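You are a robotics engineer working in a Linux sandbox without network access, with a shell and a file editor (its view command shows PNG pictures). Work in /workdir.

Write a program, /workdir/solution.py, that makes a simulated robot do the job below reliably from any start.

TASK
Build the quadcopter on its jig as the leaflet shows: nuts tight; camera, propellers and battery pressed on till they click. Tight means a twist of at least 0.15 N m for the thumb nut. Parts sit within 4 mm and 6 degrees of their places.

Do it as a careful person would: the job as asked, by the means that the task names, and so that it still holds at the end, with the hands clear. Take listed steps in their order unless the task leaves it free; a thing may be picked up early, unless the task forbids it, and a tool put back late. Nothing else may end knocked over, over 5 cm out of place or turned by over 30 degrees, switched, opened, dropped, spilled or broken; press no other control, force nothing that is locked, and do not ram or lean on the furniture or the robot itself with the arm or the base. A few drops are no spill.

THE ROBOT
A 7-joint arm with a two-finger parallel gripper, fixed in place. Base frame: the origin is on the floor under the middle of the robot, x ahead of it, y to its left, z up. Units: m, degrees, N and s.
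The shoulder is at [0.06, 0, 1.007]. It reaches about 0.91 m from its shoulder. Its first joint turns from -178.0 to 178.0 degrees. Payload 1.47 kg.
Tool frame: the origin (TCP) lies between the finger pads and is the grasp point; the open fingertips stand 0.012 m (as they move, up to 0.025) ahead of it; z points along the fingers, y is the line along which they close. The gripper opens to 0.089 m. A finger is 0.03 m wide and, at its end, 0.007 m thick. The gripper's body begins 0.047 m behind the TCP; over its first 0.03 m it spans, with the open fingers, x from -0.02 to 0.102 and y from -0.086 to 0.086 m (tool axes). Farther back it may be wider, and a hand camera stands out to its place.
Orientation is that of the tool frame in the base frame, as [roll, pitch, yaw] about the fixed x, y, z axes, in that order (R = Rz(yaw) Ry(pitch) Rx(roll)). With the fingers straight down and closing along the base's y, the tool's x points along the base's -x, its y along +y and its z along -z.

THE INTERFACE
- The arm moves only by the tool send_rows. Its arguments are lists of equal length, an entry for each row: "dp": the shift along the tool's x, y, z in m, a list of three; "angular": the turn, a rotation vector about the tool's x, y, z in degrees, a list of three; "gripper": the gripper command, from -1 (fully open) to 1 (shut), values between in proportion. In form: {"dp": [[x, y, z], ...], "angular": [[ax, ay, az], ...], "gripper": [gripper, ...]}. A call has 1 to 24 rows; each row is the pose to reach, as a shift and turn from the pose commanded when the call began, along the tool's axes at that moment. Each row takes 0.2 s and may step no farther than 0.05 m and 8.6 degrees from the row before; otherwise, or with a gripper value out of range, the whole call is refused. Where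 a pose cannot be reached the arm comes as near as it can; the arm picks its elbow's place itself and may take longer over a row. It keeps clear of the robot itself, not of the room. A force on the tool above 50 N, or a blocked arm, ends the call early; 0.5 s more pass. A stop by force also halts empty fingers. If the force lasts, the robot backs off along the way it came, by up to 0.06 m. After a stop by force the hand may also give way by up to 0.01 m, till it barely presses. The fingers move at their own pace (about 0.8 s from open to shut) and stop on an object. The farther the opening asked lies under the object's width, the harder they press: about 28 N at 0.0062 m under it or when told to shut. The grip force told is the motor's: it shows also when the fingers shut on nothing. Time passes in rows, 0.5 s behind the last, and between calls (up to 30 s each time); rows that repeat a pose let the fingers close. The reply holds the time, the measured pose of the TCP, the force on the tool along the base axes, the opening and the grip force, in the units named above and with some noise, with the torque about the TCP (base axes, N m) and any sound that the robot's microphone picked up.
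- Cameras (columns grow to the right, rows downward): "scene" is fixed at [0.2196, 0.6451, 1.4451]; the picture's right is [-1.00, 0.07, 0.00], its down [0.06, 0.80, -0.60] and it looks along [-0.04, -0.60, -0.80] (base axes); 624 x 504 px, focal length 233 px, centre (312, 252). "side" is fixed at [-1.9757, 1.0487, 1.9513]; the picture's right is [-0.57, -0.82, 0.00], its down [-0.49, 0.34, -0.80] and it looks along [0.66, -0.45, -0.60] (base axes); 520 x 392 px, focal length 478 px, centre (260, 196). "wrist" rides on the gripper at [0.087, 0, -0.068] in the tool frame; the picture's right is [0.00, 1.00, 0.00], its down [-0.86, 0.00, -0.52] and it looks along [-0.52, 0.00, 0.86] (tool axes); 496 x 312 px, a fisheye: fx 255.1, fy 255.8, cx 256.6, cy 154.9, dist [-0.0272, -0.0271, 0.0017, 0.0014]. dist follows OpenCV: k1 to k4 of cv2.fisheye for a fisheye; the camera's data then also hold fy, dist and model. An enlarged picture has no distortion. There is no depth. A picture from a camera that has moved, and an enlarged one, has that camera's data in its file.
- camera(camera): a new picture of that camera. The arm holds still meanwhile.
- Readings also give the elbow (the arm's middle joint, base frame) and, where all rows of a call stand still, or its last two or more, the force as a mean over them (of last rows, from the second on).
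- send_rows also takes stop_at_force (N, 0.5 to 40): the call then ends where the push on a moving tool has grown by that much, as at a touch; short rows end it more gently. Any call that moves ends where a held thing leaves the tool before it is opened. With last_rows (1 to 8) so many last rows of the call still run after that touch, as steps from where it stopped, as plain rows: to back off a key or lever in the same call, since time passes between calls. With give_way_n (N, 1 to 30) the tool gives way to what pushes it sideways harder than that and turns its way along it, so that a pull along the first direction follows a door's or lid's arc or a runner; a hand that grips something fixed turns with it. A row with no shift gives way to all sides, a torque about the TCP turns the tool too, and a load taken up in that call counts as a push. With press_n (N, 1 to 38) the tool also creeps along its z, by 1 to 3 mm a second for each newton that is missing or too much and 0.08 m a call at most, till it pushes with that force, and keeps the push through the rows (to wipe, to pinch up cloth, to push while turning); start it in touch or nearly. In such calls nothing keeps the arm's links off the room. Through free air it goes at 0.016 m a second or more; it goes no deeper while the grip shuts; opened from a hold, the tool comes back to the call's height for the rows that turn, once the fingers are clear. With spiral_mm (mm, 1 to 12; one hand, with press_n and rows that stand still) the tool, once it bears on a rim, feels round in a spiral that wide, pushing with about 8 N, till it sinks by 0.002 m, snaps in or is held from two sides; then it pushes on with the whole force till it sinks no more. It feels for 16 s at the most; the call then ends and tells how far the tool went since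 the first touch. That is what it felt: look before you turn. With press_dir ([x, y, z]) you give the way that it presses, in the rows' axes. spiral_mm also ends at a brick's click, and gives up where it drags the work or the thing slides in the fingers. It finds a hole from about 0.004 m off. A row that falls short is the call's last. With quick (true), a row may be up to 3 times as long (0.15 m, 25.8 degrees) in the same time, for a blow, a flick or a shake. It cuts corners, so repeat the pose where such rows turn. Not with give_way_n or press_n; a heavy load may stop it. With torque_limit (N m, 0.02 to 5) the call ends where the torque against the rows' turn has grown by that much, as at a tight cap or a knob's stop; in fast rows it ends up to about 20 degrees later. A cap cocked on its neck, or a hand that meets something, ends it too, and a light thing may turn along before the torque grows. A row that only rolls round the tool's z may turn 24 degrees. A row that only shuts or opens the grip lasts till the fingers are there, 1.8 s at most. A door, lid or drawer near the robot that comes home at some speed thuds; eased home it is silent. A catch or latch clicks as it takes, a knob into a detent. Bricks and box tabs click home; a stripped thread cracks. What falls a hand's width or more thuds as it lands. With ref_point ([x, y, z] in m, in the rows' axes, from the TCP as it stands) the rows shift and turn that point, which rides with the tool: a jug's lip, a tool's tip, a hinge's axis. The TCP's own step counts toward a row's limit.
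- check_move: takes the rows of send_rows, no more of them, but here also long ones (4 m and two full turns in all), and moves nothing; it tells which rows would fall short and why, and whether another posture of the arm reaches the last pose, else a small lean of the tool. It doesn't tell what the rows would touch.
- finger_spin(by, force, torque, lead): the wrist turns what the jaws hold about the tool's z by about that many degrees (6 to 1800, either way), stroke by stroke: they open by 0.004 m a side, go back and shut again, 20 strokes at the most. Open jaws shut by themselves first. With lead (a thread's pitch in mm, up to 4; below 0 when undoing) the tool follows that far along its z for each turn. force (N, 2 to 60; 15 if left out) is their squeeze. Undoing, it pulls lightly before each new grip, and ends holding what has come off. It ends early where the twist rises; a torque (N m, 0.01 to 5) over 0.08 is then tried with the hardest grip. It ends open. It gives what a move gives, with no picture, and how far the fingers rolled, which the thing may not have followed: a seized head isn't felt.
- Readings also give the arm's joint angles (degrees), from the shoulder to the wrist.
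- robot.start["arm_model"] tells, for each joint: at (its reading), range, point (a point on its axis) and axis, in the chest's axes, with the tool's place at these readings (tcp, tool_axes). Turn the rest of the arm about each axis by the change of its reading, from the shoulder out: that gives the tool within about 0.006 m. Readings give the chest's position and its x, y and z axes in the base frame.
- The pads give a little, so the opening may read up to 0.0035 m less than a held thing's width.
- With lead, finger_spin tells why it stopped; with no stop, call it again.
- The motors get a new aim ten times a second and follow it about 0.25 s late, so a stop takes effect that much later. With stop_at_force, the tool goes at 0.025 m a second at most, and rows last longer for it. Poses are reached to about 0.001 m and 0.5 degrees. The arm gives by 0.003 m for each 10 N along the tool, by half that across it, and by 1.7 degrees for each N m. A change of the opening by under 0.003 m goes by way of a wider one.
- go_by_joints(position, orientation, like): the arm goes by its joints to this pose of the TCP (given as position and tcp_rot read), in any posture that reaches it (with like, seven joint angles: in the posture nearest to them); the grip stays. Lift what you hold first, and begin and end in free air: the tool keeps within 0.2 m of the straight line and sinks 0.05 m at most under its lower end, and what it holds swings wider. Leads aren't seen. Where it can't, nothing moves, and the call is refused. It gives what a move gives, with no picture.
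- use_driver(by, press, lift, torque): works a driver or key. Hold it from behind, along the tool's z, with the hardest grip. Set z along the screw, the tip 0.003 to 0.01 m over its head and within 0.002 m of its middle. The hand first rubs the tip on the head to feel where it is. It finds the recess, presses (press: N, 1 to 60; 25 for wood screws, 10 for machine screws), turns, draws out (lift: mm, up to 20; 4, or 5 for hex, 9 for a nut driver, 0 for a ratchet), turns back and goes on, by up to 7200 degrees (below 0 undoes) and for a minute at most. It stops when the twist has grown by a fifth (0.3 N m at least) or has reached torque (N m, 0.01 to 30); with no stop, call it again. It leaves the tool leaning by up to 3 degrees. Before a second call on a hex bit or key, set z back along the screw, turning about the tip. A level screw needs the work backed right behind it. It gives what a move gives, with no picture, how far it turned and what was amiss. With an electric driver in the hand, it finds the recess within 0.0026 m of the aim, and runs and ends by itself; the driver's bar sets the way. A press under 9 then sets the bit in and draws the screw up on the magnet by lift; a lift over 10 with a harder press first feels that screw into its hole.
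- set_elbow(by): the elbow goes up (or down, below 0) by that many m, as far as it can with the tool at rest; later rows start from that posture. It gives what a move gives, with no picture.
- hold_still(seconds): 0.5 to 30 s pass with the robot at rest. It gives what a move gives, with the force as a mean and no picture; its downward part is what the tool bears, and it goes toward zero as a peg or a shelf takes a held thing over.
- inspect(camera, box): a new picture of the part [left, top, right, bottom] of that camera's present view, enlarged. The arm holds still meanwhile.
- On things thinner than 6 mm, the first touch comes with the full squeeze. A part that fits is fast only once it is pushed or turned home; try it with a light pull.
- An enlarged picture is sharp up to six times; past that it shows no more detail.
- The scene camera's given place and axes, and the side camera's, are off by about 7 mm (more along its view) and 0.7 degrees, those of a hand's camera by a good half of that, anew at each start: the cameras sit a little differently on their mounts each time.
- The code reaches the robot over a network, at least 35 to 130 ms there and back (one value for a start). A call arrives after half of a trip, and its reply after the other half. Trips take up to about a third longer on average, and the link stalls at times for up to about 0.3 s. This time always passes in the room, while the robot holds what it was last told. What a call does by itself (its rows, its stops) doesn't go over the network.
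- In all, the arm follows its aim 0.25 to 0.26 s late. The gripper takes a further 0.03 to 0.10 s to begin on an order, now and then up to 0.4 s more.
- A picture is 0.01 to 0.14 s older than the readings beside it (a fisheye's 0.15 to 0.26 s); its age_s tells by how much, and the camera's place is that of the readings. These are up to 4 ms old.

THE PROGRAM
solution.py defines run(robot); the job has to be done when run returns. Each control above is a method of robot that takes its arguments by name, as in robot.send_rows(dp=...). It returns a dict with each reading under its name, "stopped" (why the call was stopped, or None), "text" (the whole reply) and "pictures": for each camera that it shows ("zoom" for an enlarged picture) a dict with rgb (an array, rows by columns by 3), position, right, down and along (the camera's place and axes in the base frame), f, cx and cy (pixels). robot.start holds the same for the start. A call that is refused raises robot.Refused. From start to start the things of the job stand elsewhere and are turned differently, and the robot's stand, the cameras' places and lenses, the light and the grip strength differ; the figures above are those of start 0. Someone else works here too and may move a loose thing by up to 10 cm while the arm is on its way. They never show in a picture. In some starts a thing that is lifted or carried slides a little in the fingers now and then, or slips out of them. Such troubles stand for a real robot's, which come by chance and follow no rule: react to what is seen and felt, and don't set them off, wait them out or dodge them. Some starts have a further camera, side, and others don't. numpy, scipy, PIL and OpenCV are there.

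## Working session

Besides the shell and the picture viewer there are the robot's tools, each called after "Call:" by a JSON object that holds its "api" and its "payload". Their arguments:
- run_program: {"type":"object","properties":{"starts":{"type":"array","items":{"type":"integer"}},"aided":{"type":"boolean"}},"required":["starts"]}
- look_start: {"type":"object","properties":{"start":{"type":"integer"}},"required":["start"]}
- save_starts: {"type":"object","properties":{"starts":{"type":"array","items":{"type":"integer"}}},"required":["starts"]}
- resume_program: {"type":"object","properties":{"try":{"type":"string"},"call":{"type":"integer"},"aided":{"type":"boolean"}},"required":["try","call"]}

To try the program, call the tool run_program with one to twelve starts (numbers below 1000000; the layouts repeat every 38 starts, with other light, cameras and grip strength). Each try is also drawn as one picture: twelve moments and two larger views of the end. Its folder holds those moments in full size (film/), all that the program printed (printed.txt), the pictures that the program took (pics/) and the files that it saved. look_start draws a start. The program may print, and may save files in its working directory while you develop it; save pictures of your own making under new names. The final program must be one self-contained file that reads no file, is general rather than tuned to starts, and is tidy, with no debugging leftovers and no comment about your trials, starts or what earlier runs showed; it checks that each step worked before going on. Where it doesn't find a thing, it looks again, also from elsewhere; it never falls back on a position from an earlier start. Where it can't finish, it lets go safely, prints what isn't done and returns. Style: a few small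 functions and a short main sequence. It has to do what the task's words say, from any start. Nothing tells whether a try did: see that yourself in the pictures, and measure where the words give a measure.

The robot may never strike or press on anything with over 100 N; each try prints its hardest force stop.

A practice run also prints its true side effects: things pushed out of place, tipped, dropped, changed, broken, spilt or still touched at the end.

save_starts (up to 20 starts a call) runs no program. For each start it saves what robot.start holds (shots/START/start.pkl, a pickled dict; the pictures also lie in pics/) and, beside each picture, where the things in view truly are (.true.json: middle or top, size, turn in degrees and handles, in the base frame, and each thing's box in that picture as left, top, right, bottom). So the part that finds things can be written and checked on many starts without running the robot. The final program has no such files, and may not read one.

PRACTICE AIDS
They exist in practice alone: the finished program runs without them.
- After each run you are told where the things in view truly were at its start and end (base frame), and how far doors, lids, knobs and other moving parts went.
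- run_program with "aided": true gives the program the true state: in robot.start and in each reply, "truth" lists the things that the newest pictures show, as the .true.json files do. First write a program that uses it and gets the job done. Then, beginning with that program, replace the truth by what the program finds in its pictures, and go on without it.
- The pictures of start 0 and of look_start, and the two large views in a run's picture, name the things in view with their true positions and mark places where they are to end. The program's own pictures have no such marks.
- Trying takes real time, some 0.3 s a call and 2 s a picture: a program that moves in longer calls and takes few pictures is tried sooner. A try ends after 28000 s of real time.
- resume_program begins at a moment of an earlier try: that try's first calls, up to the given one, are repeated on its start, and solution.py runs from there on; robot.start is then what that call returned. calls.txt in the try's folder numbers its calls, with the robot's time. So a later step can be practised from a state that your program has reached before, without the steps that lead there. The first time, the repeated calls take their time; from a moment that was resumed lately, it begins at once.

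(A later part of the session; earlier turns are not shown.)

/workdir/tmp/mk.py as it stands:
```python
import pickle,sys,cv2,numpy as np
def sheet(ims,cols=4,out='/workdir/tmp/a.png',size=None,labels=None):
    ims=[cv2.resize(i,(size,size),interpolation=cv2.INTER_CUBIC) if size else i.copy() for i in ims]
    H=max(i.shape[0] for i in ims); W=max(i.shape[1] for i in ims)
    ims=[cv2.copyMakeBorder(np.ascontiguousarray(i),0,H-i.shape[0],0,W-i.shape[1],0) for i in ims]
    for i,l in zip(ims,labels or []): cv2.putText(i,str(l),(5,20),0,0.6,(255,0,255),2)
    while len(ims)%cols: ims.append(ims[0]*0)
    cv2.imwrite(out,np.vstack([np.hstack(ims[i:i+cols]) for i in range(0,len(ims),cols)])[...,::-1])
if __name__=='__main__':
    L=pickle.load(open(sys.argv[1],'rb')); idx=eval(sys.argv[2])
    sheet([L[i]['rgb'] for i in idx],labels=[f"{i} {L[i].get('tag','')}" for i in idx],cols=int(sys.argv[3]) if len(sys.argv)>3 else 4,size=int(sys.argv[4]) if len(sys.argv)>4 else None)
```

Call:
{"api": "run_program", "payload": {"starts": [79,93,94,88,81,82,83,86,97,98]}}

```text
start 79: the program ran to its end; ended at 1480 s after 861 calls; force stops 0; side effects: none; picture: runs/027_start79/film.png
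truly, at the start (base frame, m): bottom plate middle [0.534, 0.281, 0.776], turned 147.0 degrees; red motor arm middle [0.189, 0.249, 0.755], turned 149.0 degrees; yellow motor arm middle [0.3, 0.455, 0.766], turned -164.0 degrees; yellow motor arm middle [0.233, 0.689, 0.758], turned 169.0 degrees; red motor arm middle [0.184, 0.484, 0.761], turned -120.0 degrees; spacer sleeve middle [0.578, 0.059, 0.758], turned -6.0 degrees; spacer sleeve middle [0.598, 0.197, 0.758], turned -82.0 degrees; clamp plate middle [0.709, 0.247, 0.751], turned 47.0 degrees; speed controller board middle [0.464, 0.165, 0.756], turned -45.0 degrees; flight controller board middle [0.51, 0.11, 0.756], turned -45.0 degrees; top plate middle [0.668, 0.132, 0.759], turned -45.0 degrees; red propeller middle [0.478, 0.453, 0.744], turned 143.0 degrees; yellow propeller middle [0.227, 0.665, 0.748], turned -36.0 degrees; yellow propeller middle [0.102, 0.593, 0.75], turned -105.0 degrees; red propeller middle [0.274, 0.43, 0.751], turned -66.0 degrees; thumb nut middle [0.342, 0.144, 0.746], turned 39.0 degrees
truly, at the end (base frame, m): bottom plate middle [0.385, 0.321, 0.783], turned -45.0 degrees; red motor arm middle [0.455, 0.326, 0.776], turned -4.0 degrees; yellow motor arm middle [0.389, 0.391, 0.776], turned 95.0 degrees; yellow motor arm middle [0.396, 0.267, 0.776], turned -86.0 degrees; red motor arm middle [0.331, 0.332, 0.776], turned 175.0 degrees; clamp plate middle [0.393, 0.329, 0.778], turned -45.0 degrees; speed controller board middle [0.397, 0.333, 0.774], turned -45.0 degrees; flight controller board middle [0.393, 0.328, 0.782], turned -45.0 degrees; top plate middle [0.393, 0.328, 0.798], turned -45.0 degrees; red propeller middle [0.292, 0.335, 0.788], turned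 -4.0 degrees; yellow propeller middle [0.398, 0.229, 0.788], turned 94.0 degrees; yellow propeller middle [0.386, 0.429, 0.788], turned 95.0 degrees; red propeller middle [0.493, 0.323, 0.788], turned -4.0 degrees; thumb nut middle [0.361, 0.298, 0.803], turned 137.0 degrees; thumb nut middle [0.424, 0.36, 0.803], turned -118.0 degrees; nose camera middle [0.341, 0.278, 0.772], turned -46.0 degrees
461 the top plate slipped out of the fingers
499 the thumb nut has moved
514 the thumb nut slipped out of the fingers

start 93: the program ran to its end; ended at 1477 s after 846 calls; force stops 0; side effects: none; picture: runs/027_start93/film.png
truly, at the start (base frame, m): bottom plate middle [0.55, -0.296, 0.779], turned -95.0 degrees; red motor arm middle [0.472, 0.318, 0.759], turned -101.0 degrees; yellow motor arm middle [0.585, 0.133, 0.761], turned 38.0 degrees; yellow motor arm middle [0.493, 0.005, 0.763], turned 81.0 degrees; red motor arm middle [0.581, 0.262, 0.761], turned -93.0 degrees; spacer sleeve middle [0.339, -0.174, 0.752], turned -56.0 degrees; spacer sleeve middle [0.256, -0.354, 0.752], turned 52.0 degrees; clamp plate middle [0.61, -0.394, 0.761], turned -103.0 degrees; speed controller board middle [0.43, -0.284, 0.756], turned -95.0 degrees; flight controller board middle [0.417, -0.355, 0.756], turned -95.0 degrees; top plate middle [0.536, -0.462, 0.759], turned -95.0 degrees; red propeller middle [0.349, -0.044, 0.748], turned 165.0 degrees; yellow propeller middle [0.299, 0.06, 0.744], turned 96.0 degrees; yellow propeller middle [0.406, 0.333, 0.744], turned 152.0 degrees; red propeller middle [0.426, 0.202, 0.75], turned -138.0 degrees; thumb nut middle [0.439, -0.146, 0.754], turned 107.0 degrees
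truly, at the end (base frame, m): bottom plate middle [0.449, -0.095, 0.783], turned -90.0 degrees; red motor arm middle [0.418, -0.049, 0.776], turned 131.0 degrees; yellow motor arm middle [0.419, -0.141, 0.776], turned -131.0 degrees; yellow motor arm middle [0.502, -0.048, 0.776], turned 50.0 degrees; red motor arm middle [0.503, -0.141, 0.776], turned -49.0 degrees; clamp plate middle [0.46, -0.095, 0.778], turned -90.0 degrees; speed controller board middle [0.466, -0.095, 0.774], turned -90.0 degrees; flight controller board middle [0.46, -0.095, 0.782], turned -90.0 degrees; top plate middle [0.46, -0.095, 0.798], turned 90.0 degrees; red propeller middle [0.528, -0.169, 0.788], turned -48.0 degrees; yellow propeller middle [0.394, -0.17, 0.788], turned -131.0 degrees; yellow propeller middle [0.527, -0.019, 0.788], turned -131.0 degrees; red propeller middle [0.393, -0.02, 0.788], turned -48.0 degrees; thumb nut middle [0.416, -0.095, 0.803], turned -66.0 degrees; thumb nut middle [0.505, -0.094, 0.803], turned -99.0 degrees; nose camera middle [0.388, -0.095, 0.772], turned -90.0 degrees

start 94: the program ran to its end; ended at 1603 s after 910 calls; force stops 0; side effects: none; picture: runs/027_start94/film.png
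truly, at the start (base frame, m): bottom plate middle [0.543, -0.208, 0.779], turned -90.0 degrees; red motor arm middle [0.356, 0.362, 0.761], turned 80.0 degrees; yellow motor arm middle [0.302, 0.149, 0.761], turned -162.0 degrees; yellow motor arm middle [0.561, 0.161, 0.761], turned 136.0 degrees; red motor arm middle [0.504, 0.296, 0.761], turned 133.0 degrees; spacer sleeve middle [0.419, -0.354, 0.758], turned -77.0 degrees; spacer sleeve middle [0.445, -0.005, 0.76], turned 112.0 degrees; clamp plate middle [0.542, -0.294, 0.766], turned -90.0 degrees; speed controller board middle [0.423, -0.205, 0.756], turned -90.0 degrees; flight controller board middle [0.416, -0.277, 0.756], turned -90.0 degrees; top plate middle [0.542, -0.374, 0.759], turned -90.0 degrees; red propeller middle [0.345, 0.012, 0.747], turned -126.0 degrees; yellow propeller middle [0.715, 0.234, 0.744], turned -34.0 degrees; yellow propeller middle [0.279, 0.308, 0.747], turned -69.0 degrees; red propeller middle [0.39, 0.199, 0.751], turned 5.0 degrees; thumb nut middle [0.251, -0.363, 0.746], turned -19.0 degrees
truly, at the end (base frame, m): bottom plate middle [0.449, -0.045, 0.783], turned -90.0 degrees; red motor arm middle [0.418, 0.001, 0.776], turned 132.0 degrees; yellow motor arm middle [0.418, -0.091, 0.776], turned -131.0 degrees; yellow motor arm middle [0.501, 0.002, 0.776], turned 51.0 degrees; red motor arm middle [0.503, -0.091, 0.776], turned -49.0 degrees; clamp plate middle [0.46, -0.045, 0.778], turned -90.0 degrees; speed controller board middle [0.467, -0.045, 0.774], turned -89.0 degrees; flight controller board middle [0.46, -0.045, 0.782], turned -89.0 degrees; top plate middle [0.46, -0.045, 0.798], turned 90.0 degrees; red propeller middle [0.392, 0.029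, 0.788], turned -48.0 degrees; yellow propeller middle [0.525, 0.032, 0.788], turned 51.0 degrees; yellow propeller middle [0.393, -0.12, 0.788], turned -131.0 degrees; red propeller middle [0.528, -0.12, 0.788], turned 132.0 degrees; thumb nut middle [0.416, -0.045, 0.803], turned 57.0 degrees; thumb nut middle [0.504, -0.045, 0.803], turned -23.0 degrees; nose camera middle [0.388, -0.045, 0.772], turned -90.0 degrees
540 the thumb nut slid in the fingers
682 the yellow propeller slipped out of the fingers

start 88: the program ran to its end; ended at 1537 s after 881 calls; force stops 0; side effects: none; picture: runs/027_start88/film.png
truly, at the start (base frame, m): bottom plate middle [0.585, 0.355, 0.779], turned -45.0 degrees; red motor arm middle [0.346, 0.587, 0.761], turned 13.0 degrees; yellow motor arm middle [0.183, 0.515, 0.768], turned 5.0 degrees; yellow motor arm middle [0.173, 0.766, 0.759], turned -155.0 degrees; red motor arm middle [0.028, 0.548, 0.755], turned 146.0 degrees; spacer sleeve middle [0.486, 0.321, 0.752], turned 47.0 degrees; spacer sleeve middle [0.38, 0.254, 0.752], turned 29.0 degrees; clamp plate middle [0.562, 0.484, 0.756], turned 96.0 degrees; speed controller board middle [0.499, 0.271, 0.756], turned -45.0 degrees; flight controller board middle [0.545, 0.216, 0.756], turned -45.0 degrees; top plate middle [0.703, 0.238, 0.759], turned -45.0 degrees; red propeller middle [0.396, 0.746, 0.744], turned 180.0 degrees; yellow propeller middle [0.212, 0.617, 0.75], turned 108.0 degrees; yellow propeller middle [0.287, 0.355, 0.744], turned -143.0 degrees; red propeller middle [0.47, 0.528, 0.752], turned -164.0 degrees; thumb nut middle [0.46, 0.399, 0.754], turned -56.0 degrees
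truly, at the end (base frame, m): bottom plate middle [0.42, 0.427, 0.783], turned -45.0 degrees; red motor arm middle [0.49, 0.432, 0.776], turned -4.0 degrees; yellow motor arm middle [0.43, 0.372, 0.776], turned -86.0 degrees; yellow motor arm middle [0.424, 0.497, 0.776], turned 95.0 degrees; red motor arm middle [0.365, 0.437, 0.776], turned 176.0 degrees; clamp plate middle [0.428, 0.435, 0.778], turned 135.0 degrees; speed controller board middle [0.432, 0.439, 0.774], turned -45.0 degrees; flight controller board middle [0.427, 0.434, 0.782], turned -45.0 degrees; top plate middle [0.428, 0.434, 0.798], turned -45.0 degrees; red propeller middle [0.327, 0.439, 0.788], turned 176.0 degrees; yellow propeller middle [0.42, 0.535, 0.788], turned 95.0 degrees; yellow propeller middle [0.433, 0.334, 0.788], turned 93.0 degrees; red propeller middle [0.528, 0.429, 0.788], turned -3.0 degrees; thumb nut middle [0.459, 0.466, 0.803], turned -128.0 degrees; thumb nut middle [0.397, 0.403, 0.803], turned 29.0 degrees; nose camera middle [0.376, 0.383, 0.772], turned -45.0 degrees

start 81: the program ran to its end; ended at 1449 s after 847 calls; force stops 0; side effects: none; picture: runs/027_start81/film.png
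truly, at the start (base frame, m): bottom plate middle [0.636, 0.341, 0.769], turned 58.0 degrees; red motor arm middle [0.224, 0.336, 0.761], turned -111.0 degrees; yellow motor arm middle [0.461, 0.477, 0.755], turned 165.0 degrees; yellow motor arm middle [0.359, 0.535, 0.762], turned -110.0 degrees; red motor arm middle [0.582, 0.208, 0.763], turned 169.0 degrees; spacer sleeve middle [0.362, 0.217, 0.752], turned -140.0 degrees; spacer sleeve middle [0.427, 0.139, 0.752], turned 108.0 degrees; clamp plate middle [0.739, 0.101, 0.766], turned -17.0 degrees; speed controller board middle [0.605, 0.094, 0.756], turned -45.0 degrees; flight controller board middle [0.651, 0.039, 0.756], turned -45.0 degrees; top plate middle [0.809, 0.061, 0.759], turned -45.0 degrees; red propeller middle [0.48, 0.368, 0.749], turned 146.0 degrees; yellow propeller middle [0.218, 0.515, 0.746], turned 52.0 degrees; yellow propeller middle [0.546, 0.448, 0.744], turned 47.0 degrees; red propeller middle [0.321, 0.519, 0.753], turned -40.0 degrees; thumb nut middle [0.612, -0.091, 0.746], turned -103.0 degrees
truly, at the end (base frame, m): bottom plate middle [0.527, 0.25, 0.783], turned -45.0 degrees; red motor arm middle [0.472, 0.261, 0.776], turned 176.0 degrees; yellow motor arm middle [0.531, 0.32, 0.776], turned 96.0 degrees; yellow motor arm middle [0.538, 0.196, 0.776], turned -85.0 degrees; red motor arm middle [0.597, 0.255, 0.776], turned -5.0 degrees; clamp plate middle [0.534, 0.258, 0.778], turned 135.0 degrees; speed controller board middle [0.539, 0.263, 0.774], turned -45.0 degrees; flight controller board middle [0.534, 0.258, 0.782], turned -45.0 degrees; top plate middle [0.535, 0.258, 0.798], turned 135.0 degrees; red propeller middle [0.635, 0.252, 0.788], turned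 -4.0 degrees; yellow propeller middle [0.541, 0.158, 0.788], turned -85.0 degrees; yellow propeller middle [0.527, 0.359, 0.788], turned 96.0 degrees; red propeller middle [0.434, 0.264, 0.788], turned -4.0 degrees; thumb nut middle [0.566, 0.289, 0.803], turned -119.0 degrees; thumb nut middle [0.503, 0.227, 0.803], turned -138.0 degrees; nose camera middle [0.483, 0.207, 0.772], turned -46.0 degrees

start 82: the program ran to its end; ended at 1532 s after 871 calls; force stops 0; side effects: none; picture: runs/027_start82/film.png
truly, at the start (base frame, m): bottom plate middle [0.673, 0.242, 0.776], turned 126.0 degrees; red motor arm middle [0.432, 0.527, 0.76], turned 117.0 degrees; yellow motor arm middle [0.388, 0.657, 0.755], turned -178.0 degrees; yellow motor arm middle [0.134, 0.556, 0.762], turned -58.0 degrees; red motor arm middle [0.322, 0.265, 0.755], turned 96.0 degrees; spacer sleeve middle [0.543, 0.24, 0.746], turned -135.0 degrees; spacer sleeve middle [0.456, 0.245, 0.76], turned 152.0 degrees; clamp plate middle [0.592, 0.402, 0.751], turned -112.0 degrees; speed controller board middle [0.534, 0.165, 0.756], turned -45.0 degrees; flight controller board middle [0.581, 0.11, 0.756], turned -45.0 degrees; top plate middle [0.738, 0.132, 0.759], turned -45.0 degrees; red propeller middle [0.257, 0.728, 0.744], turned -142.0 degrees; yellow propeller middle [0.186, 0.381, 0.75], turned 56.0 degrees; yellow propeller middle [0.41, 0.382, 0.752], turned 84.0 degrees; red propeller middle [0.086, 0.436, 0.744], turned -70.0 degrees; thumb nut middle [0.496, 0.028, 0.746], turned 49.0 degrees
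truly, at the end (base frame, m): bottom plate middle [0.456, 0.321, 0.783], turned -45.0 degrees; red motor arm middle [0.402, 0.332, 0.776], turned 175.0 degrees; yellow motor arm middle [0.46, 0.391, 0.776], turned 95.0 degrees; yellow motor arm middle [0.467, 0.267, 0.776], turned -84.0 degrees; red motor arm middle [0.526, 0.326, 0.776], turned -4.0 degrees; clamp plate middle [0.464, 0.329, 0.778], turned 135.0 degrees; speed controller board middle [0.468, 0.334, 0.774], turned -45.0 degrees; flight controller board middle [0.464, 0.329, 0.782], turned -45.0 degrees; top plate middle [0.464, 0.328, 0.798], turned -45.0 degrees; red propeller middle [0.564, 0.323, 0.788], turned 176.0 degrees; yellow propeller middle [0.471, 0.229, 0.788], turned -85.0 degrees; yellow propeller middle [0.457, 0.429, 0.788], turned 94.0 degrees; red propeller middle [0.363, 0.335, 0.788], turned 176.0 degrees; thumb nut middle [0.433, 0.298, 0.803], turned -158.0 degrees; thumb nut middle [0.495, 0.36, 0.803], turned -177.0 degrees; nose camera middle [0.412, 0.277, 0.772], turned -44.0 degrees
107 the red motor arm has moved

start 83: the program ran to its end; ended at 1490 s after 894 calls; force stops 0; side effects: none; picture: runs/027_start83/film.png
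truly, at the start (base frame, m): bottom plate middle [0.621, 0.249, 0.779], turned -45.0 degrees; red motor arm middle [0.396, 0.533, 0.761], turned -84.0 degrees; yellow motor arm middle [0.183, 0.339, 0.755], turned 132.0 degrees; yellow motor arm middle [0.153, 0.603, 0.759], turned -70.0 degrees; red motor arm middle [0.582, 0.364, 0.755], turned 134.0 degrees; spacer sleeve middle [0.282, 0.282, 0.752], turned 20.0 degrees; spacer sleeve middle [0.472, 0.015, 0.752], turned -110.0 degrees; clamp plate middle [0.682, 0.188, 0.766], turned -45.0 degrees; speed controller board middle [0.534, 0.165, 0.756], turned -45.0 degrees; flight controller board middle [0.581, 0.11, 0.756], turned -45.0 degrees; top plate middle [0.738, 0.132, 0.759], turned -45.0 degrees; red propeller middle [0.127, 0.455, 0.75], turned 34.0 degrees; yellow propeller middle [0.359, 0.719, 0.744], turned -69.0 degrees; yellow propeller middle [0.355, 0.278, 0.747], turned -119.0 degrees; red propeller middle [0.286, 0.569, 0.75], turned 16.0 degrees; thumb nut middle [0.816, 0.343, 0.746], turned -49.0 degrees
truly, at the end (base frame, m): bottom plate middle [0.456, 0.321, 0.783], turned -45.0 degrees; red motor arm middle [0.401, 0.331, 0.776], turned 176.0 degrees; yellow motor arm middle [0.459, 0.391, 0.776], turned 96.0 degrees; yellow motor arm middle [0.467, 0.267, 0.776], turned -85.0 degrees; red motor arm middle [0.526, 0.326, 0.776], turned -4.0 degrees; clamp plate middle [0.463, 0.329, 0.778], turned -45.0 degrees; speed controller board middle [0.468, 0.333, 0.774], turned -45.0 degrees; flight controller board middle [0.463, 0.329, 0.782], turned -45.0 degrees; top plate middle [0.464, 0.329, 0.798], turned -45.0 degrees; red propeller middle [0.564, 0.324, 0.788], turned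 177.0 degrees; yellow propeller middle [0.47, 0.229, 0.788], turned 95.0 degrees; yellow propeller middle [0.455, 0.429, 0.788], turned 96.0 degrees; red propeller middle [0.363, 0.334, 0.788], turned 177.0 degrees; thumb nut middle [0.494, 0.36, 0.803], turned 87.0 degrees; thumb nut middle [0.432, 0.298, 0.803], turned -111.0 degrees; nose camera middle [0.412, 0.278, 0.772], turned -45.0 degrees
165 the yellow motor arm slipped out of the fingers

start 86: the program ran to its end; ended at 1449 s after 868 calls; force stops 0; side effects: none; picture: runs/027_start86/film.png
truly, at the start (base frame, m): bottom plate middle [0.646, 0.203, 0.779], turned 22.0 degrees; red motor arm middle [0.182, 0.414, 0.768], turned -68.0 degrees; yellow motor arm middle [0.423, 0.518, 0.762], turned 58.0 degrees; yellow motor arm middle [0.13, 0.57, 0.76], turned 114.0 degrees; red motor arm middle [0.404, 0.224, 0.755], turned 139.0 degrees; spacer sleeve middle [0.461, 0.284, 0.76], turned 15.0 degrees; spacer sleeve middle [0.355, 0.187, 0.752], turned -179.0 degrees; clamp plate middle [0.52, 0.432, 0.756], turned -147.0 degrees; speed controller board middle [0.534, 0.165, 0.756], turned -45.0 degrees; flight controller board middle [0.581, 0.11, 0.756], turned -45.0 degrees; top plate middle [0.738, 0.132, 0.759], turned -45.0 degrees; red propeller middle [0.255, 0.278, 0.744], turned -15.0 degrees; yellow propeller middle [0.305, 0.338, 0.75], turned -51.0 degrees; yellow propeller middle [0.329, 0.595, 0.75], turned 140.0 degrees; red propeller middle [0.431, 0.692, 0.744], turned -13.0 degrees; thumb nut middle [0.813, 0.233, 0.746], turned 20.0 degrees
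truly, at the end (base frame, m): bottom plate middle [0.456, 0.321, 0.783], turned -45.0 degrees; red motor arm middle [0.401, 0.332, 0.776], turned 175.0 degrees; yellow motor arm middle [0.467, 0.267, 0.776], turned -85.0 degrees; yellow motor arm middle [0.46, 0.391, 0.776], turned 96.0 degrees; red motor arm middle [0.526, 0.325, 0.776], turned -6.0 degrees; clamp plate middle [0.463, 0.329, 0.778], turned -45.0 degrees; speed controller board middle [0.468, 0.333, 0.774], turned -45.0 degrees; flight controller board middle [0.463, 0.329, 0.782], turned -45.0 degrees; top plate middle [0.464, 0.328, 0.798], turned 135.0 degrees; red propeller middle [0.363, 0.335, 0.788], turned -4.0 degrees; yellow propeller middle [0.456, 0.429, 0.788], turned -85.0 degrees; yellow propeller middle [0.47, 0.229, 0.788], turned 94.0 degrees; red propeller middle [0.564, 0.321, 0.788], turned -5.0 degrees; thumb nut middle [0.495, 0.36, 0.803], turned -65.0 degrees; thumb nut middle [0.432, 0.298, 0.803], turned -78.0 degrees; nose camera middle [0.412, 0.278, 0.772], turned -45.0 degrees

start 97: the program ran to its end; ended at 1525 s after 902 calls; force stops 0; side effects: none; picture: runs/027_start97/film.png
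truly, at the start (base frame, m): bottom plate middle [0.608, 0.433, 0.77], turned 62.0 degrees; red motor arm middle [0.198, 0.723, 0.759], turned -33.0 degrees; yellow motor arm middle [0.305, 0.539, 0.761], turned -79.0 degrees; yellow motor arm middle [0.372, 0.678, 0.759], turned -7.0 degrees; red motor arm middle [0.476, 0.57, 0.755], turned -148.0 degrees; spacer sleeve middle [0.459, 0.315, 0.76], turned 20.0 degrees; spacer sleeve middle [0.61, 0.1, 0.758], turned -27.0 degrees; clamp plate middle [0.682, 0.259, 0.766], turned -45.0 degrees; speed controller board middle [0.534, 0.236, 0.756], turned -45.0 degrees; flight controller board middle [0.581, 0.18, 0.756], turned -45.0 degrees; top plate middle [0.738, 0.202, 0.759], turned -45.0 degrees; red propeller middle [0.328, 0.359, 0.745], turned 158.0 degrees; yellow propeller middle [0.403, 0.587, 0.75], turned 44.0 degrees; yellow propeller middle [0.095, 0.549, 0.75], turned 55.0 degrees; red propeller middle [0.285, 0.684, 0.75], turned -39.0 degrees; thumb nut middle [0.738, 0.102, 0.746], turned 35.0 degrees
truly, at the end (base frame, m): bottom plate middle [0.455, 0.392, 0.783], turned -45.0 degrees; red motor arm middle [0.401, 0.403, 0.776], turned 175.0 degrees; yellow motor arm middle [0.459, 0.462, 0.776], turned 95.0 degrees; yellow motor arm middle [0.468, 0.338, 0.776], turned -83.0 degrees; red motor arm middle [0.525, 0.397, 0.776], turned -4.0 degrees; clamp plate middle [0.463, 0.4, 0.778], turned -45.0 degrees; speed controller board middle [0.467, 0.404, 0.774], turned -45.0 degrees; flight controller board middle [0.463, 0.4, 0.782], turned -45.0 degrees; top plate middle [0.463, 0.4, 0.798], turned -45.0 degrees; red propeller middle [0.564, 0.394, 0.788], turned 176.0 degrees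; yellow propeller middle [0.472, 0.3, 0.788], turned -84.0 degrees; yellow propeller middle [0.456, 0.5, 0.788], turned -85.0 degrees; red propeller middle [0.363, 0.406, 0.788], turned -4.0 degrees; thumb nut middle [0.494, 0.431, 0.803], turned -30.0 degrees; thumb nut middle [0.432, 0.369, 0.803], turned -153.0 degrees; nose camera middle [0.412, 0.349, 0.772], turned -44.0 degrees
91 the red motor arm slipped out of the fingers
423 the camera slid in the fingers
631 the thumb nut slipped out of the fingers

start 98: the program ran to its end; ended at 1387 s after 801 calls; force stops 0; side effects: none; picture: runs/027_start98/film.png
truly, at the start (base frame, m): bottom plate middle [0.621, 0.249, 0.779], turned -45.0 degrees; red motor arm middle [0.12, 0.57, 0.755], turned -138.0 degrees; yellow motor arm middle [0.2, 0.32, 0.755], turned 115.0 degrees; yellow motor arm middle [0.242, 0.638, 0.761], turned 173.0 degrees; red motor arm middle [0.323, 0.368, 0.761], turned -161.0 degrees; spacer sleeve middle [0.62, 0.432, 0.752], turned 156.0 degrees; spacer sleeve middle [0.439, 0.13, 0.752], turned -160.0 degrees; clamp plate middle [0.682, 0.188, 0.766], turned -45.0 degrees; speed controller board middle [0.534, 0.165, 0.756], turned -45.0 degrees; flight controller board middle [0.581, 0.11, 0.756], turned -45.0 degrees; top plate middle [0.738, 0.132, 0.759], turned -45.0 degrees; red propeller middle [0.351, 0.431, 0.75], turned 133.0 degrees; yellow propeller middle [0.404, 0.7, 0.744], turned 36.0 degrees; yellow propeller middle [0.268, 0.678, 0.75], turned -28.0 degrees; red propeller middle [0.564, 0.462, 0.744], turned -108.0 degrees; thumb nut middle [0.631, 0.065, 0.752], turned 74.0 degrees
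truly, at the end (base frame, m): bottom plate middle [0.455, 0.321, 0.783], turned -45.0 degrees; red motor arm middle [0.525, 0.326, 0.776], turned -4.0 degrees; yellow motor arm middle [0.459, 0.391, 0.776], turned 96.0 degrees; yellow motor arm middle [0.466, 0.266, 0.776], turned -85.0 degrees; red motor arm middle [0.401, 0.332, 0.776], turned 176.0 degrees; clamp plate middle [0.463, 0.328, 0.778], turned -45.0 degrees; speed controller board middle [0.468, 0.333, 0.774], turned -45.0 degrees; flight controller board middle [0.463, 0.328, 0.782], turned -45.0 degrees; top plate middle [0.463, 0.328, 0.798], turned 135.0 degrees; red propeller middle [0.563, 0.324, 0.788], turned 177.0 degrees; yellow propeller middle [0.454, 0.429, 0.788], turned -84.0 degrees; yellow propeller middle [0.47, 0.228, 0.788], turned -86.0 degrees; red propeller middle [0.363, 0.335, 0.788], turned -4.0 degrees; thumb nut middle [0.494, 0.36, 0.803], turned -9.0 degrees; thumb nut middle [0.432, 0.297, 0.803], turned -127.0 degrees; nose camera middle [0.412, 0.277, 0.772], turned -45.0 degrees
138 the red motor arm has moved
```

```bash
cd /workdir && ls runs | tail -12 | tr '\n' ' ' && cat tmp/ends.py && python tmp/ends.py 027; for r in runs/026_start* runs/027_start*; do echo "$r built=$(grep -c BUILT $r/out.txt) snaps=$(grep -c 'heard:.*snap' $r/out.txt) pops=$(grep -c 'heard:.*pop' $r/out.txt) thuds=$(grep -c 'heard:.*thud' $r/out.txt) unfolds=$(grep -c UNFOLD $r/out.txt) | $(grep -B14 'TIGHT' $r/out.txt | grep -E 'turned' | awk '{print $4"/"$8"/"$NF}' | tr '\n' ' ')"; done
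```

```text
026_start95 026_start99 027_start79 027_start81 027_start82 027_start83 027_start86 027_start88 027_start93 027_start94 027_start97 027_start98 import sys,re,glob,cv2; sys.path.insert(0,'/workdir/tmp')
from mk import sheet
ims=[]
for r in sorted(glob.glob('/workdir/runs/%s_start*'%sys.argv[1])):
    n=re.findall(r'end picture (\d+)',open(r+'/out.txt').read())
    if n:
        im=cv2.imread(r+'/v%03d.jpg'%int(n[-1]))[...,::-1].copy(); cv2.putText(im,r.split('start')[-1],(4,50),0,1,(255,0,0),2); ims.append(im)
sheet(ims,cols=5,size=380)
runs/026_start101 built=19 snaps=6 pops=0 thuds=0 unfolds=2 | 289/0.19967000000000001)/0.11 41/0.19176)/-0.04 62/0.1987)/-0.02 27/0.19176)/-0.02 300/0.20079)/0.13 18/0.20063999999999999)/-0.03 13/0.20952)/-0.09 
runs/026_start127 built=19 snaps=6 pops=0 thuds=0 unfolds=2 | 273/0.235)/-0.08 12/0.22999999999999998)/-0.08 115/0.235)/-0.06 13/0.22999999999999998)/-0.01 22/0.24)/-0.02 
runs/026_start129 built=19 snaps=7 pops=1 thuds=0 unfolds=1 | 75/0.22999999999999998)/-0.02 23/0.22499999999999998)/-0.04 58/0.235)/-0.07 18/0.22999999999999998)/-0.04 27/0.24)/-0.06 
runs/026_start140 built=19 snaps=6 pops=0 thuds=0 unfolds=1 | 227/0.23265)/-0.03 10/0.22999999999999998)/-0.10 125/0.23265)/-0.06 22/0.22999999999999998)/0.00 24/0.24)/-0.02 
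runs/026_start62 built=19 snaps=6 pops=0 thuds=0 unfolds=1 | 298/0.22999999999999998)/0.09 7/0.22168)/-0.03 80/0.235)/0.04 13/0.22999999999999998)/-0.06 34/0.24)/0.00 
runs/026_start79 built=13 snaps=1 pops=0 thuds=0 unfolds=2 | 
runs/026_start87 built=19 snaps=6 pops=0 thuds=0 unfolds=1 | 86/0.235)/-0.02 9/0.22999999999999998)/-0.01 221/0.235)/-0.07 8/0.22999999999999998)/-0.08 37/0.24)/-0.02 
runs/026_start90 built=19 snaps=6 pops=0 thuds=0 unfolds=1 | 264/0.235)/-0.08 8/0.22999999999999998)/-0.04 114/0.235)/0.02 3/0.22999999999999998)/-0.08 14/0.24)/0.00 
runs/026_start95 built=19 snaps=6 pops=0 thuds=0 unfolds=2 | 295/0.22877000000000003)/0.03 40/0.21892)/-0.05 111/0.22877000000000003)/-0.07 28/0.21892)/-0.10 20/0.23086)/0.00 
runs/026_start99 built=19 snaps=6 pops=0 thuds=0 unfolds=1 | 292/0.19773)/0.14 34/0.19369999999999998)/-0.04 299/0.20273)/0.12 45/0.1987)/-0.03 18/0.2037)/-0.02 
runs/027_start79 built=19 snaps=6 pops=0 thuds=0 unfolds=1 | 232/0.235)/-0.01 28/0.22999999999999998)/-0.11 92/0.235)/-0.04 14/0.22999999999999998)/0.00 3/0.24)/-0.01 
runs/027_start81 built=19 snaps=6 pops=0 thuds=0 unfolds=1 | 91/0.22999999999999998)/-0.10 17/0.22499999999999998)/-0.10 299/0.24)/0.17 48/0.235)/-0.05 5/0.24)/-0.11 
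runs/027_start82 built=19 snaps=6 pops=0 thuds=0 unfolds=1 | 235/0.235)/-0.04 12/0.22999999999999998)/-0.15 105/0.235)/-0.06 7/0.22999999999999998)/-0.04 24/0.24)/-0.05 
runs/027_start83 built=19 snaps=6 pops=0 thuds=0 unfolds=1 | 246/0.235)/-0.09 24/0.22999999999999998)/-0.05 108/0.235)/-0.06 10/0.22999999999999998)/0.00 7/0.24)/0.00 
runs/027_start86 built=19 snaps=6 pops=0 thuds=0 unfolds=1 | 292/0.23168)/0.10 54/0.22999999999999998)/-0.04 64/0.235)/-0.02 23/0.22999999999999998)/0.00 8/0.24)/-0.01 
runs/027_start88 built=19 snaps=6 pops=0 thuds=0 unfolds=1 | 241/0.235)/-0.07 7/0.22999999999999998)/-0.07 88/0.235)/0.01 19/0.22999999999999998)/0.00 22/0.24)/-0.02 
runs/027_start93 built=19 snaps=6 pops=0 thuds=0 unfolds=1 | 241/0.235)/-0.04 23/0.22999999999999998)/-0.08 114/0.235)/0.03 6/0.22999999999999998)/-0.04 27/0.24)/-0.05 
runs/027_start94 built=19 snaps=7 pops=1 thuds=0 unfolds=1 | 254/0.235)/-0.06 30/0.22999999999999998)/-0.08 147/0.235)/-0.08 14/0.22999999999999998)/-0.04 5/0.24)/-0.03 
runs/027_start97 built=19 snaps=6 pops=0 thuds=0 unfolds=2 | 225/0.235)/-0.02 16/0.22999999999999998)/-0.08 66/0.235)/-0.01 27/0.22999999999999998)/0.00 7/0.24)/0.06 
runs/027_start98 built=19 snaps=6 pops=0 thuds=0 unfolds=1 | 291/0.235)/0.13 41/0.22999999999999998)/-0.03 64/0.235)/0.03 21/0.22999999999999998)/0.00 23/0.24)/-0.04 
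```

View /workdir/tmp/a.png

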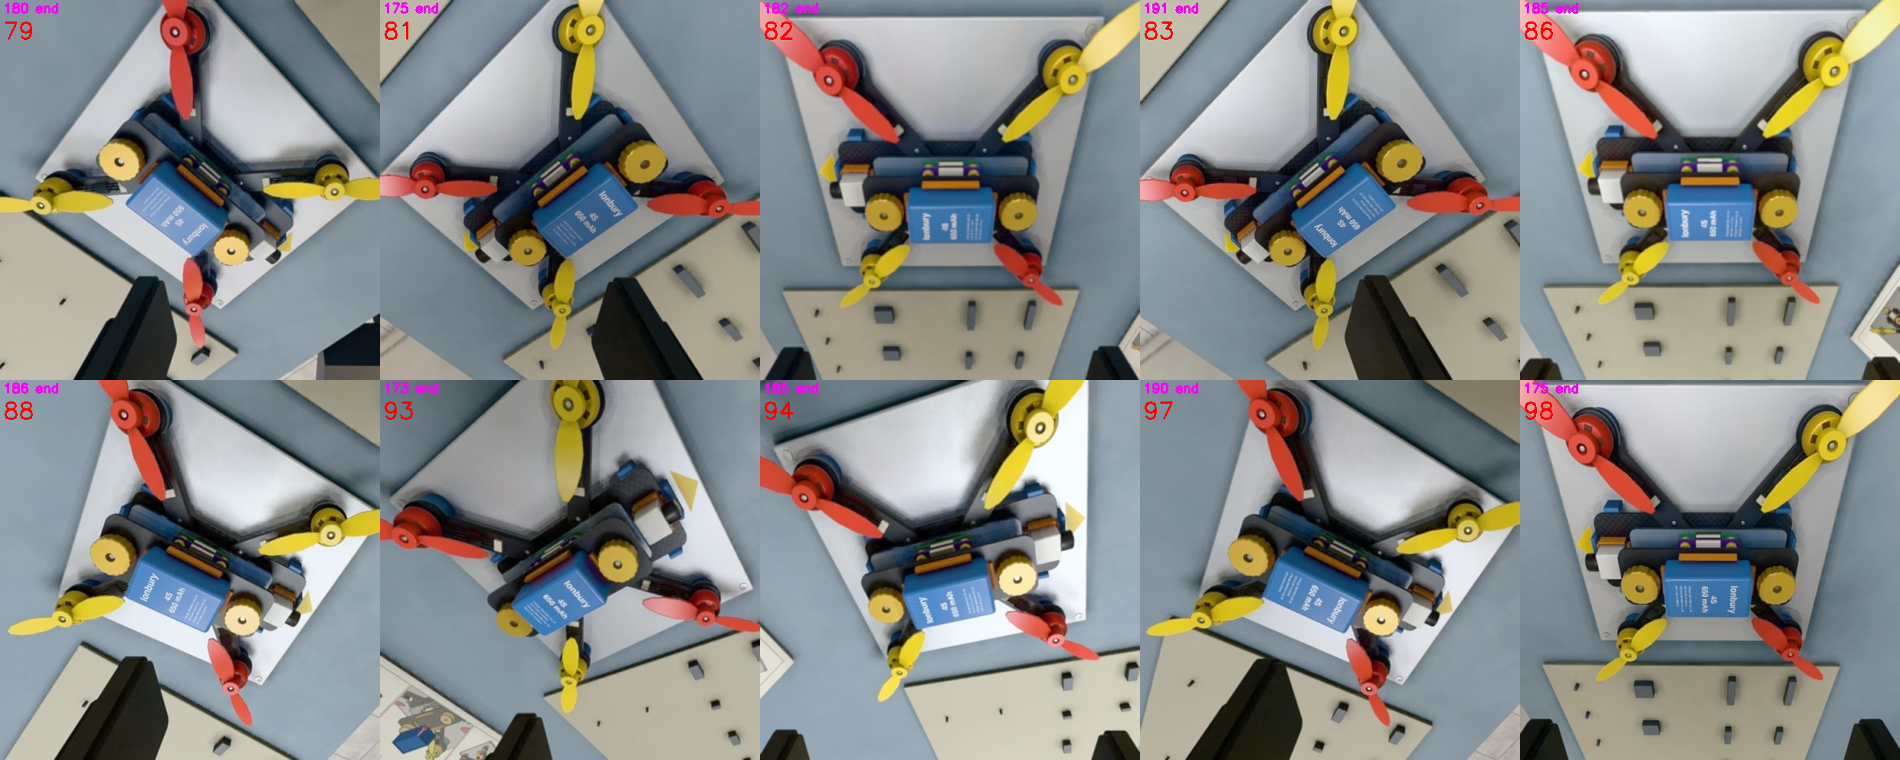

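```bash
cd /workdir && for r in 026_start129 027_start94; do echo $r; grep -B12 -A12 'heard:.*pop' runs/$r/out.txt | sed -E 's/ j-?[0-9]+(,-?[0-9]+){6}//' | cut -c1-190; done; grep -h "check sleeve" runs/027*/out.txt | cut -c13-90
```

```text
026_start129
 340  589.8   . send_rows 2 {} z773.1 F [-0.4, 0.3, -0.6] M [0.03, 0.01, 0.0] o19.1 g28  
 341  591.2   . send_rows 4 {} z785.0 F [-0.7, 0.3, 0.1] M [-0.01, -0.08, -0.01] o19.1 g28  
 342  595.2   . send_rows 17 {} z808.1 F [1.2, -0.4, -0.3] M [0.02, 0.0, 0.02] o19.1 g28  
 343  595.2 held 93 0.32  | 0.40 d[-0.2 -0.  -0.2] r[ 0.1 -0.1  0.4] | 0.41 d[-0.2 -0.1 -0.2] r[0.2 0.1 1. ] 
 344  596.5   . send_rows 2 {'stop_at_force': 4} z806.9 F [0.4, -0.3, 0.9] M [0.03, 0.02, 0.0] o19.1 g28  
 345  597.3   . send_rows 1 {'stop_at_force': 4} z805.5 F [-0.8, 0.0, -0.2] M [0.02, 0.0, 0.02] o19.1 g27  
 346  598.1   . send_rows 1 {'stop_at_force': 4} z804.9 F [0.8, 0.8, 0.4] M [-0.04, 0.0, 0.02] o19.1 g28  
 347  599.0   . send_rows 1 {'stop_at_force': 4} z803.8 F [-0.1, -0.2, -1.1] M [-0.01, -0.02, -0.05] o19.1 g28  
 348  603.6   . send_rows 20 {'stop_at_force': 3} z794.1 F [-0.3, -0.2, 0.7] M [-0.06, -0.03, -0.01] o19.1 g28 STOP row 20: touch heard: snap
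 348  603.6    left 2.4
 348  603.6 lowered True 0.6
 348  603.6 inserted [ 0.78 -0.44  0.57] [-0.1  0.  -0.2]
 349  604.8   . send_rows 2 {} z794.2 F [0.2, 0.2, 0.6] M [-0.02, -0.05, 0.02] o26.8 g0  heard: pop
 350  606.0   . send_rows 3 {} z807.6 F [0.1, 0.1, -0.8] M [-0.01, 0.01, 0.0] o26.8 g0  
 351  607.0   . send_rows 2 {} z825.6 F [-0.3, -0.1, -0.3] M [0.02, 0.02, -0.03] o26.8 g0  
 352  608.4   . send_rows 2 {} z825.6 F [-0.1, 0.5, 0.4] M [-0.02, 0.01, -0.01] o0.0 g22  
 353  609.6   . send_rows 3 {'stop_at_force': 4} z812.3 F [0.2, -0.4, 0.6] M [-0.02, -0.01, 0.01] o0.0 g22  
 354  612.5   . send_rows 14 {'stop_at_force': 10} z806.2 F [-0.1, -0.4, 1.1] M [0.01, 0.0, 0.04] o0.0 g22 STOP row 11: touch heard: snap
 354  612.5    left 8.0
 355  613.9   . send_rows 4 {} z819.0 F [-0.7, 1.2, 0.1] M [0.04, -0.03, 0.0] o0.0 g22  
 355  613.9 BUILT camera [ 0. -0.  0.] [ 0.  0. -0.] 
 355  613.9 ==== STEP 9 sleeve real 728 cpu 51 mem 538
 356  614.9   . send_rows 1 {} z840.6 F [-0.4, 0.1, 0.4] M [-0.03, 0.0, 0.0] o0.0 g22  
 357  617.9   . send_rows 8 {} z860.1 F [-0.1, -0.2, -0.8] M [0.0, 0.03, 0.0] o88.7 g0  
 359  620.9   . send_rows 11 {} z857.6 F [0.7, 0.4, -0.6] M [0.04, 0.01, 0.0] o88.7 g0  
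027_start94
 357  615.8   . send_rows 1 {'stop_at_force': 4} z806.1 F [0.0, -0.1, -0.1] M [-0.01, -0.03, 0.01] o18.7 g28  
 358  616.6   . send_rows 1 {'stop_at_force': 4} z804.9 F [1.1, 0.7, 0.1] M [-0.01, -0.01, 0.01] o18.7 g28  
 359  617.4   . send_rows 1 {'stop_at_force': 4} z803.7 F [0.4, 0.0, 0.1] M [-0.04, 0.02, 0.01] o18.7 g28  
 360  621.3   . send_rows 21 {'stop_at_force': 3} z795.2 F [0.4, -0.1, 1.4] M [0.02, 0.0, -0.01] o18.7 g28 STOP row 16: touch 
 360  621.3    left 4.3
 360  621.3 lowered True 2.1
 360  621.3 inserted [ 0.28 -0.14  2.12] [0.  0.3 0.1]
 361  622.7   . send_rows 5 {'stop_at_force': 9} z795.1 F [-0.1, -0.4, 1.2] M [0.01, 0.01, 0.01] o18.7 g28 STOP row 4: touch 
 361  622.7    left 6.8
 362  624.3   . send_rows 6 {'stop_at_force': 14} z794.8 F [-0.1, 1.1, 2.5] M [-0.02, 0.01, 0.02] o18.7 g28 STOP row 5: touch 
 362  624.3    left 8.4
 363  625.1   . send_rows 1 {} z794.7 F [-0.7, 0.9, 4.7] M [0.01, 0.13, 0.01] o18.7 g28  heard: snap
 364  629.1   . send_rows 22 {'stop_at_force': 5} z794.7 F [-2.0, 0.1, 3.6] M [-0.02, 0.07, 0.02] o18.7 g28 STOP row 17: touch heard: pop
 365  629.9   . send_rows 1 {} z795.0 F [-1.6, -0.3, 1.5] M [-0.05, 0.0, -0.01] o18.7 g28  
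 365  629.9 rub (2.2,) [ 0.5 -0.3  0.2]
 366  631.5   . send_rows 6 {'stop_at_force': 12} z794.8 F [-1.7, -0.5, 2.6] M [0.04, 0.03, -0.02] o18.7 g28 STOP row 5: touch 
 366  631.5    left 7.8
 367  632.3   . send_rows 1 {} z795.5 F [-0.2, 1.8, 1.2] M [0.05, -0.05, 0.02] o18.7 g28  
 368  634.0   . send_rows 2 {} z795.2 F [-0.5, -0.4, 0.8] M [0.02, 0.04, 0.02] o26.7 g0  
 369  635.3   . send_rows 3 {} z808.5 F [-1.1, 0.3, 0.4] M [-0.01, 0.0, 0.01] o26.7 g0  
 370  636.3   . send_rows 2 {} z826.4 F [-0.1, 0.0, 0.0] M [0.0, 0.01, -0.01] o26.7 g0  
 371  637.8   . send_rows 2 {} z826.4 F [-0.4, 0.3, 0.8] M [0.02, -0.03, 0.01] o0.1 g23  
 372  639.2   . send_rows 4 {'stop_at_force': 4} z811.6 F [0.6, 0.4, 0.2] M [0.0, 0.02, -0.03] o0.1 g22  
 373  642.0   . send_rows 14 {'stop_at_force': 10} z806.4 F [-1.4, -0.1, 2.1] M [0.01, 0.02, 0.0] o0.1 g22 STOP row 11: touch heard: snap
 373  642.0    left 8.2
check sleeve True 0.67 0.71 [0.09 0.08 0.26] [ 0.  -0.  -0.1] 105 
check sleeve False 0.58 0.73 [ 0.29  0.2  -0.08] [-0.  -0.  -0.3] 111 
check sleeve True 0.75 0.73 [ 0.45 -0.11  0.34] [ 0. -0.  0.] 113 
check sleeve True 0.71 0.74 [ 0.26  0.54 -0.22] [ 0.  -0.   0.2] 119 
check sleeve True 0.64 0.68 [-0.53  0.4   0.08] [-0.   0.  -0.5] 116 
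check sleeve True 0.73 0.75 [-0.14  0.04  0.41] [-0.  0.  0.] 126 
check sleeve True 0.69 0.71 [-0.02  0.25 -0.5 ] [ 0.  -0.   0.4] 119 
check sleeve True 0.74 0.76 [-0.15 -0.14  0.37] [-0.   0.  -0.3] 125 
check sleeve True 0.65 0.76 [-0.15 -1.12  0.33] [-0.   0.   0.5] 117 
check sleeve True 0.62 0.64 [ 0.32  0.1  -0.14] [-0.  -0.   0.4] 123 
check sleeve True 0.71 0.73 [-0.6   0.92  0.16] [-0.  -0.  -0.4] 113 
check sleeve True 0.62 0.68 [-0.53  0.02  0.21] [-0.  -0.   0.1] 119 
check sleeve True 0.68 0.73 [ 0.31 -0.24  0.12] [-0.   0.   0.3] 115 
check sleeve True 0.73 0.74 [ 0.15 -0.05  0.4 ] [-0.   0.   0.1] 121 
check sleeve True 0.75 0.74 [ 0.51 -0.17 -0.24] [ 0.  -0.   0.3] 104 
check sleeve True 0.77 0.76 [-0.22 -0.28 -0.19] [ 0.  -0.  -0.4] 110 
check sleeve True 0.67 0.67 [-0.35  0.1  -0.35] [ 0.  -0.   0.9] 123 
check sleeve True 0.65 0.69 [0.26 0.22 0.3 ] [-0.  -0.   0.1] 129 
check sleeve True 0.70 0.73 [1.05 0.55 0.34] [ 0.  -0.  -0.1] 106 
check sleeve True 0.72 0.76 [-0.08  0.01  0.03] [ 0.   0.  -0.7] 112 
```

```bash
cd /workdir && cat src/a_geom.py | head -60; grep -v "  \. " runs/027_start79/out.txt | sed -n '/STEP 11/,/STEP 13/p' | cut -c1-150 | grep -vE "left|confirm|turned|held"; grep -v "  \. " runs/027_start97/out.txt | sed -n '/nut slipped/,/BUILT/p' | cut -c1-150 | grep -vE "left|confirm|turned|held"
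```

```text
"""Builds the quadcopter on its jig.

The hand camera finds the jig, the cards and the loose parts by fitting models of them to its pictures. Each step of
the leaflet then picks its part, lets it down into its seat by touch, makes it fast and checks the result. A part that
lies awkwardly is first parked on a free place. The main sequence is run(), at the end of the file.
"""
import functools
import itertools
import math
import re
from collections import namedtuple

import cv2
import numpy as np
import scipy.linalg
from scipy.spatial import ConvexHull, cKDTree
from scipy.spatial.transform import Rotation

UP = np.array([0.0, 0.0, 1.0])
FLIP = np.diag([1.0, -1, -1, 1])
COLOURS = ["any", "table", "tan", "black", "grey", "white", "steel", "navy",
           "red", "orange", "gold", "brass", "yellow", "green", "teal", "blue", "purple"]


# ---------------------------------------------------------------- poses (4 x 4, mm and degrees)

def unit(v):
    return v / np.maximum(np.linalg.norm(v, axis=-1, keepdims=True), 1e-9)


def wrap(angle):
    return (angle + 180) % 360 - 180


def pose(shift=(0, 0, 0), turn=(0, 0, 0)):
    """A pose, or a stack of them, from a shift and a rotation vector."""
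    shift, turn = np.broadcast_arrays(np.asarray(shift, float), np.asarray(turn, float))
    T = np.tile(np.eye(4), shift.shape[:-1] + (1, 1))
    T[..., :3, :3] = Rotation.from_rotvec(np.radians(turn)).as_matrix()
    T[..., :3, 3] = shift
    return T


def at(x=0.0, y=0.0, z=0.0, yaw=0.0):
    return pose((x, y, z), (0, 0, yaw))


def from_axes(x, y, z, origin):
    return np.vstack([np.column_stack([x, y, z, origin]), [0, 0, 0, 1]])


def inv(T):
    return np.linalg.inv(T)


def carry(T, points):
    points = np.asarray(points)
    origin = T[..., None, :3, 3] if points.ndim > 1 else T[..., :3, 3]
    return points @ np.swapaxes(T[..., :3, :3], -1, -2) + origin

 449  775.4 ==== STEP 11 top plate real 986 cpu 60 mem 522
 453  783.1 find top plate fit1.01 at[-58. 335.  12.] t0  [114, 115]
 453  783.1 pick top plate w42 m1.34 drop0.0 pitch0 roll0 tip[ 0.  0. -4.] to [-1.  1. 46.]
 461  797.6 !! the top plate slipped out of the fingers
 466  804.2    + found top plate fit1.01 at[-54. 307.   9.] t12 
 466  804.2 frame [0, 1, 2, 3, 4, 5, 6, 7, 8, 9, 10]
 470  810.3 find top plate fit1.01 at[-54. 307.   8.] t11  [119, 120]
 470  810.3 pick top plate w42 m0.88 drop0.0 pitch0 roll0 tip[ 0.   0.  -0.4] to [-1.  1. 46.]
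 486  838.7 lowered True 1.0
 486  838.7 inserted [-0.97  0.61  1.04] [-0.1  0.1 -0. ]
 493  847.8 check top plate True 0.94 0.94 [-1.06  0.35 -0.11] [ 0.  0. -0.] 124 
 493  847.8 BUILT top plate [-1.06  0.35  0.  ] [ 0.  0. -0.] 
 493  847.8 ==== STEP 12 thumb nut real 1049 cpu 63 mem 522
 497  853.4 find thumb nut fit1.03 at[166.  96.  -2.] t4  [125, 126]
 497  853.4 pick thumb nut w24 m1.15 drop0.0 pitch0 roll0 tip[0.  0.  6.3] to [-45.   1.  49.]
 499  857.3 !! the thumb nut has moved
 504  865.3 find thumb nut fit1.05 at[111. 422.  -2.] t1  [128, 129]
 504  865.3 pick thumb nut w24 m0.14 drop0.0 pitch28 roll-0 tip[1.4 5.3 8.9] to [104. 316.  -2.]
 514  887.0 !! the thumb nut slipped out of the fingers
 519  894.8    + found thumb nut fit1.06 at[100. 340.   4.] t3 
 523  903.5 find thumb nut fit1.06 at[100. 339.   4.] t0  [133, 134]
 523  903.5 pick thumb nut w24 m1.18 drop0.0 pitch0 roll0 tip[0.  0.  6.3] to [-45.   1.  49.]
 538  932.5 lowered True 3.8
 538  932.5 inserted [ 0.4  -0.32  3.77] [ 0.1 -0.   0.1]
 584 1010.6 check thumb nut True 0.68 0.70 [-0.12 -0.46 -0.14] [-0.  -0.   0.5] 138 
 584 1010.6 BUILT thumb nut [-0.24 -0.41  0.  ] [ -0.   -0.  -14.5] 
 584 1010.6 ==== STEP 13 thumb nut real 1327 cpu 70 mem 522
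 631 1087.9 !! the thumb nut slipped out of the fingers
 636 1095.5    + found thumb nut fit1.03 at[191. 267.  -2.] t3 
 640 1103.2 find thumb nut fit1.04 at[191. 268.  -2.] t1  [151, 152]
 640 1103.2 pick thumb nut w24 m1.17 drop0.0 pitch0 roll0 tip[0.  0.  6.3] to [44.  0. 49.]
 655 1130.1 lowered True 4.2
 655 1130.1 inserted [-0.2  -0.25  4.21] [-0.2  0.2  0.1]
 701 1207.2 check thumb nut True 0.68 0.71 [ 0.35 -0.29  0.03] [-0.  -0.  -0.1] 156 
 701 1207.2 BUILT thumb nut [ 0.35 -0.29 -0.  ] [ 0.   0.  -0.1] 
```

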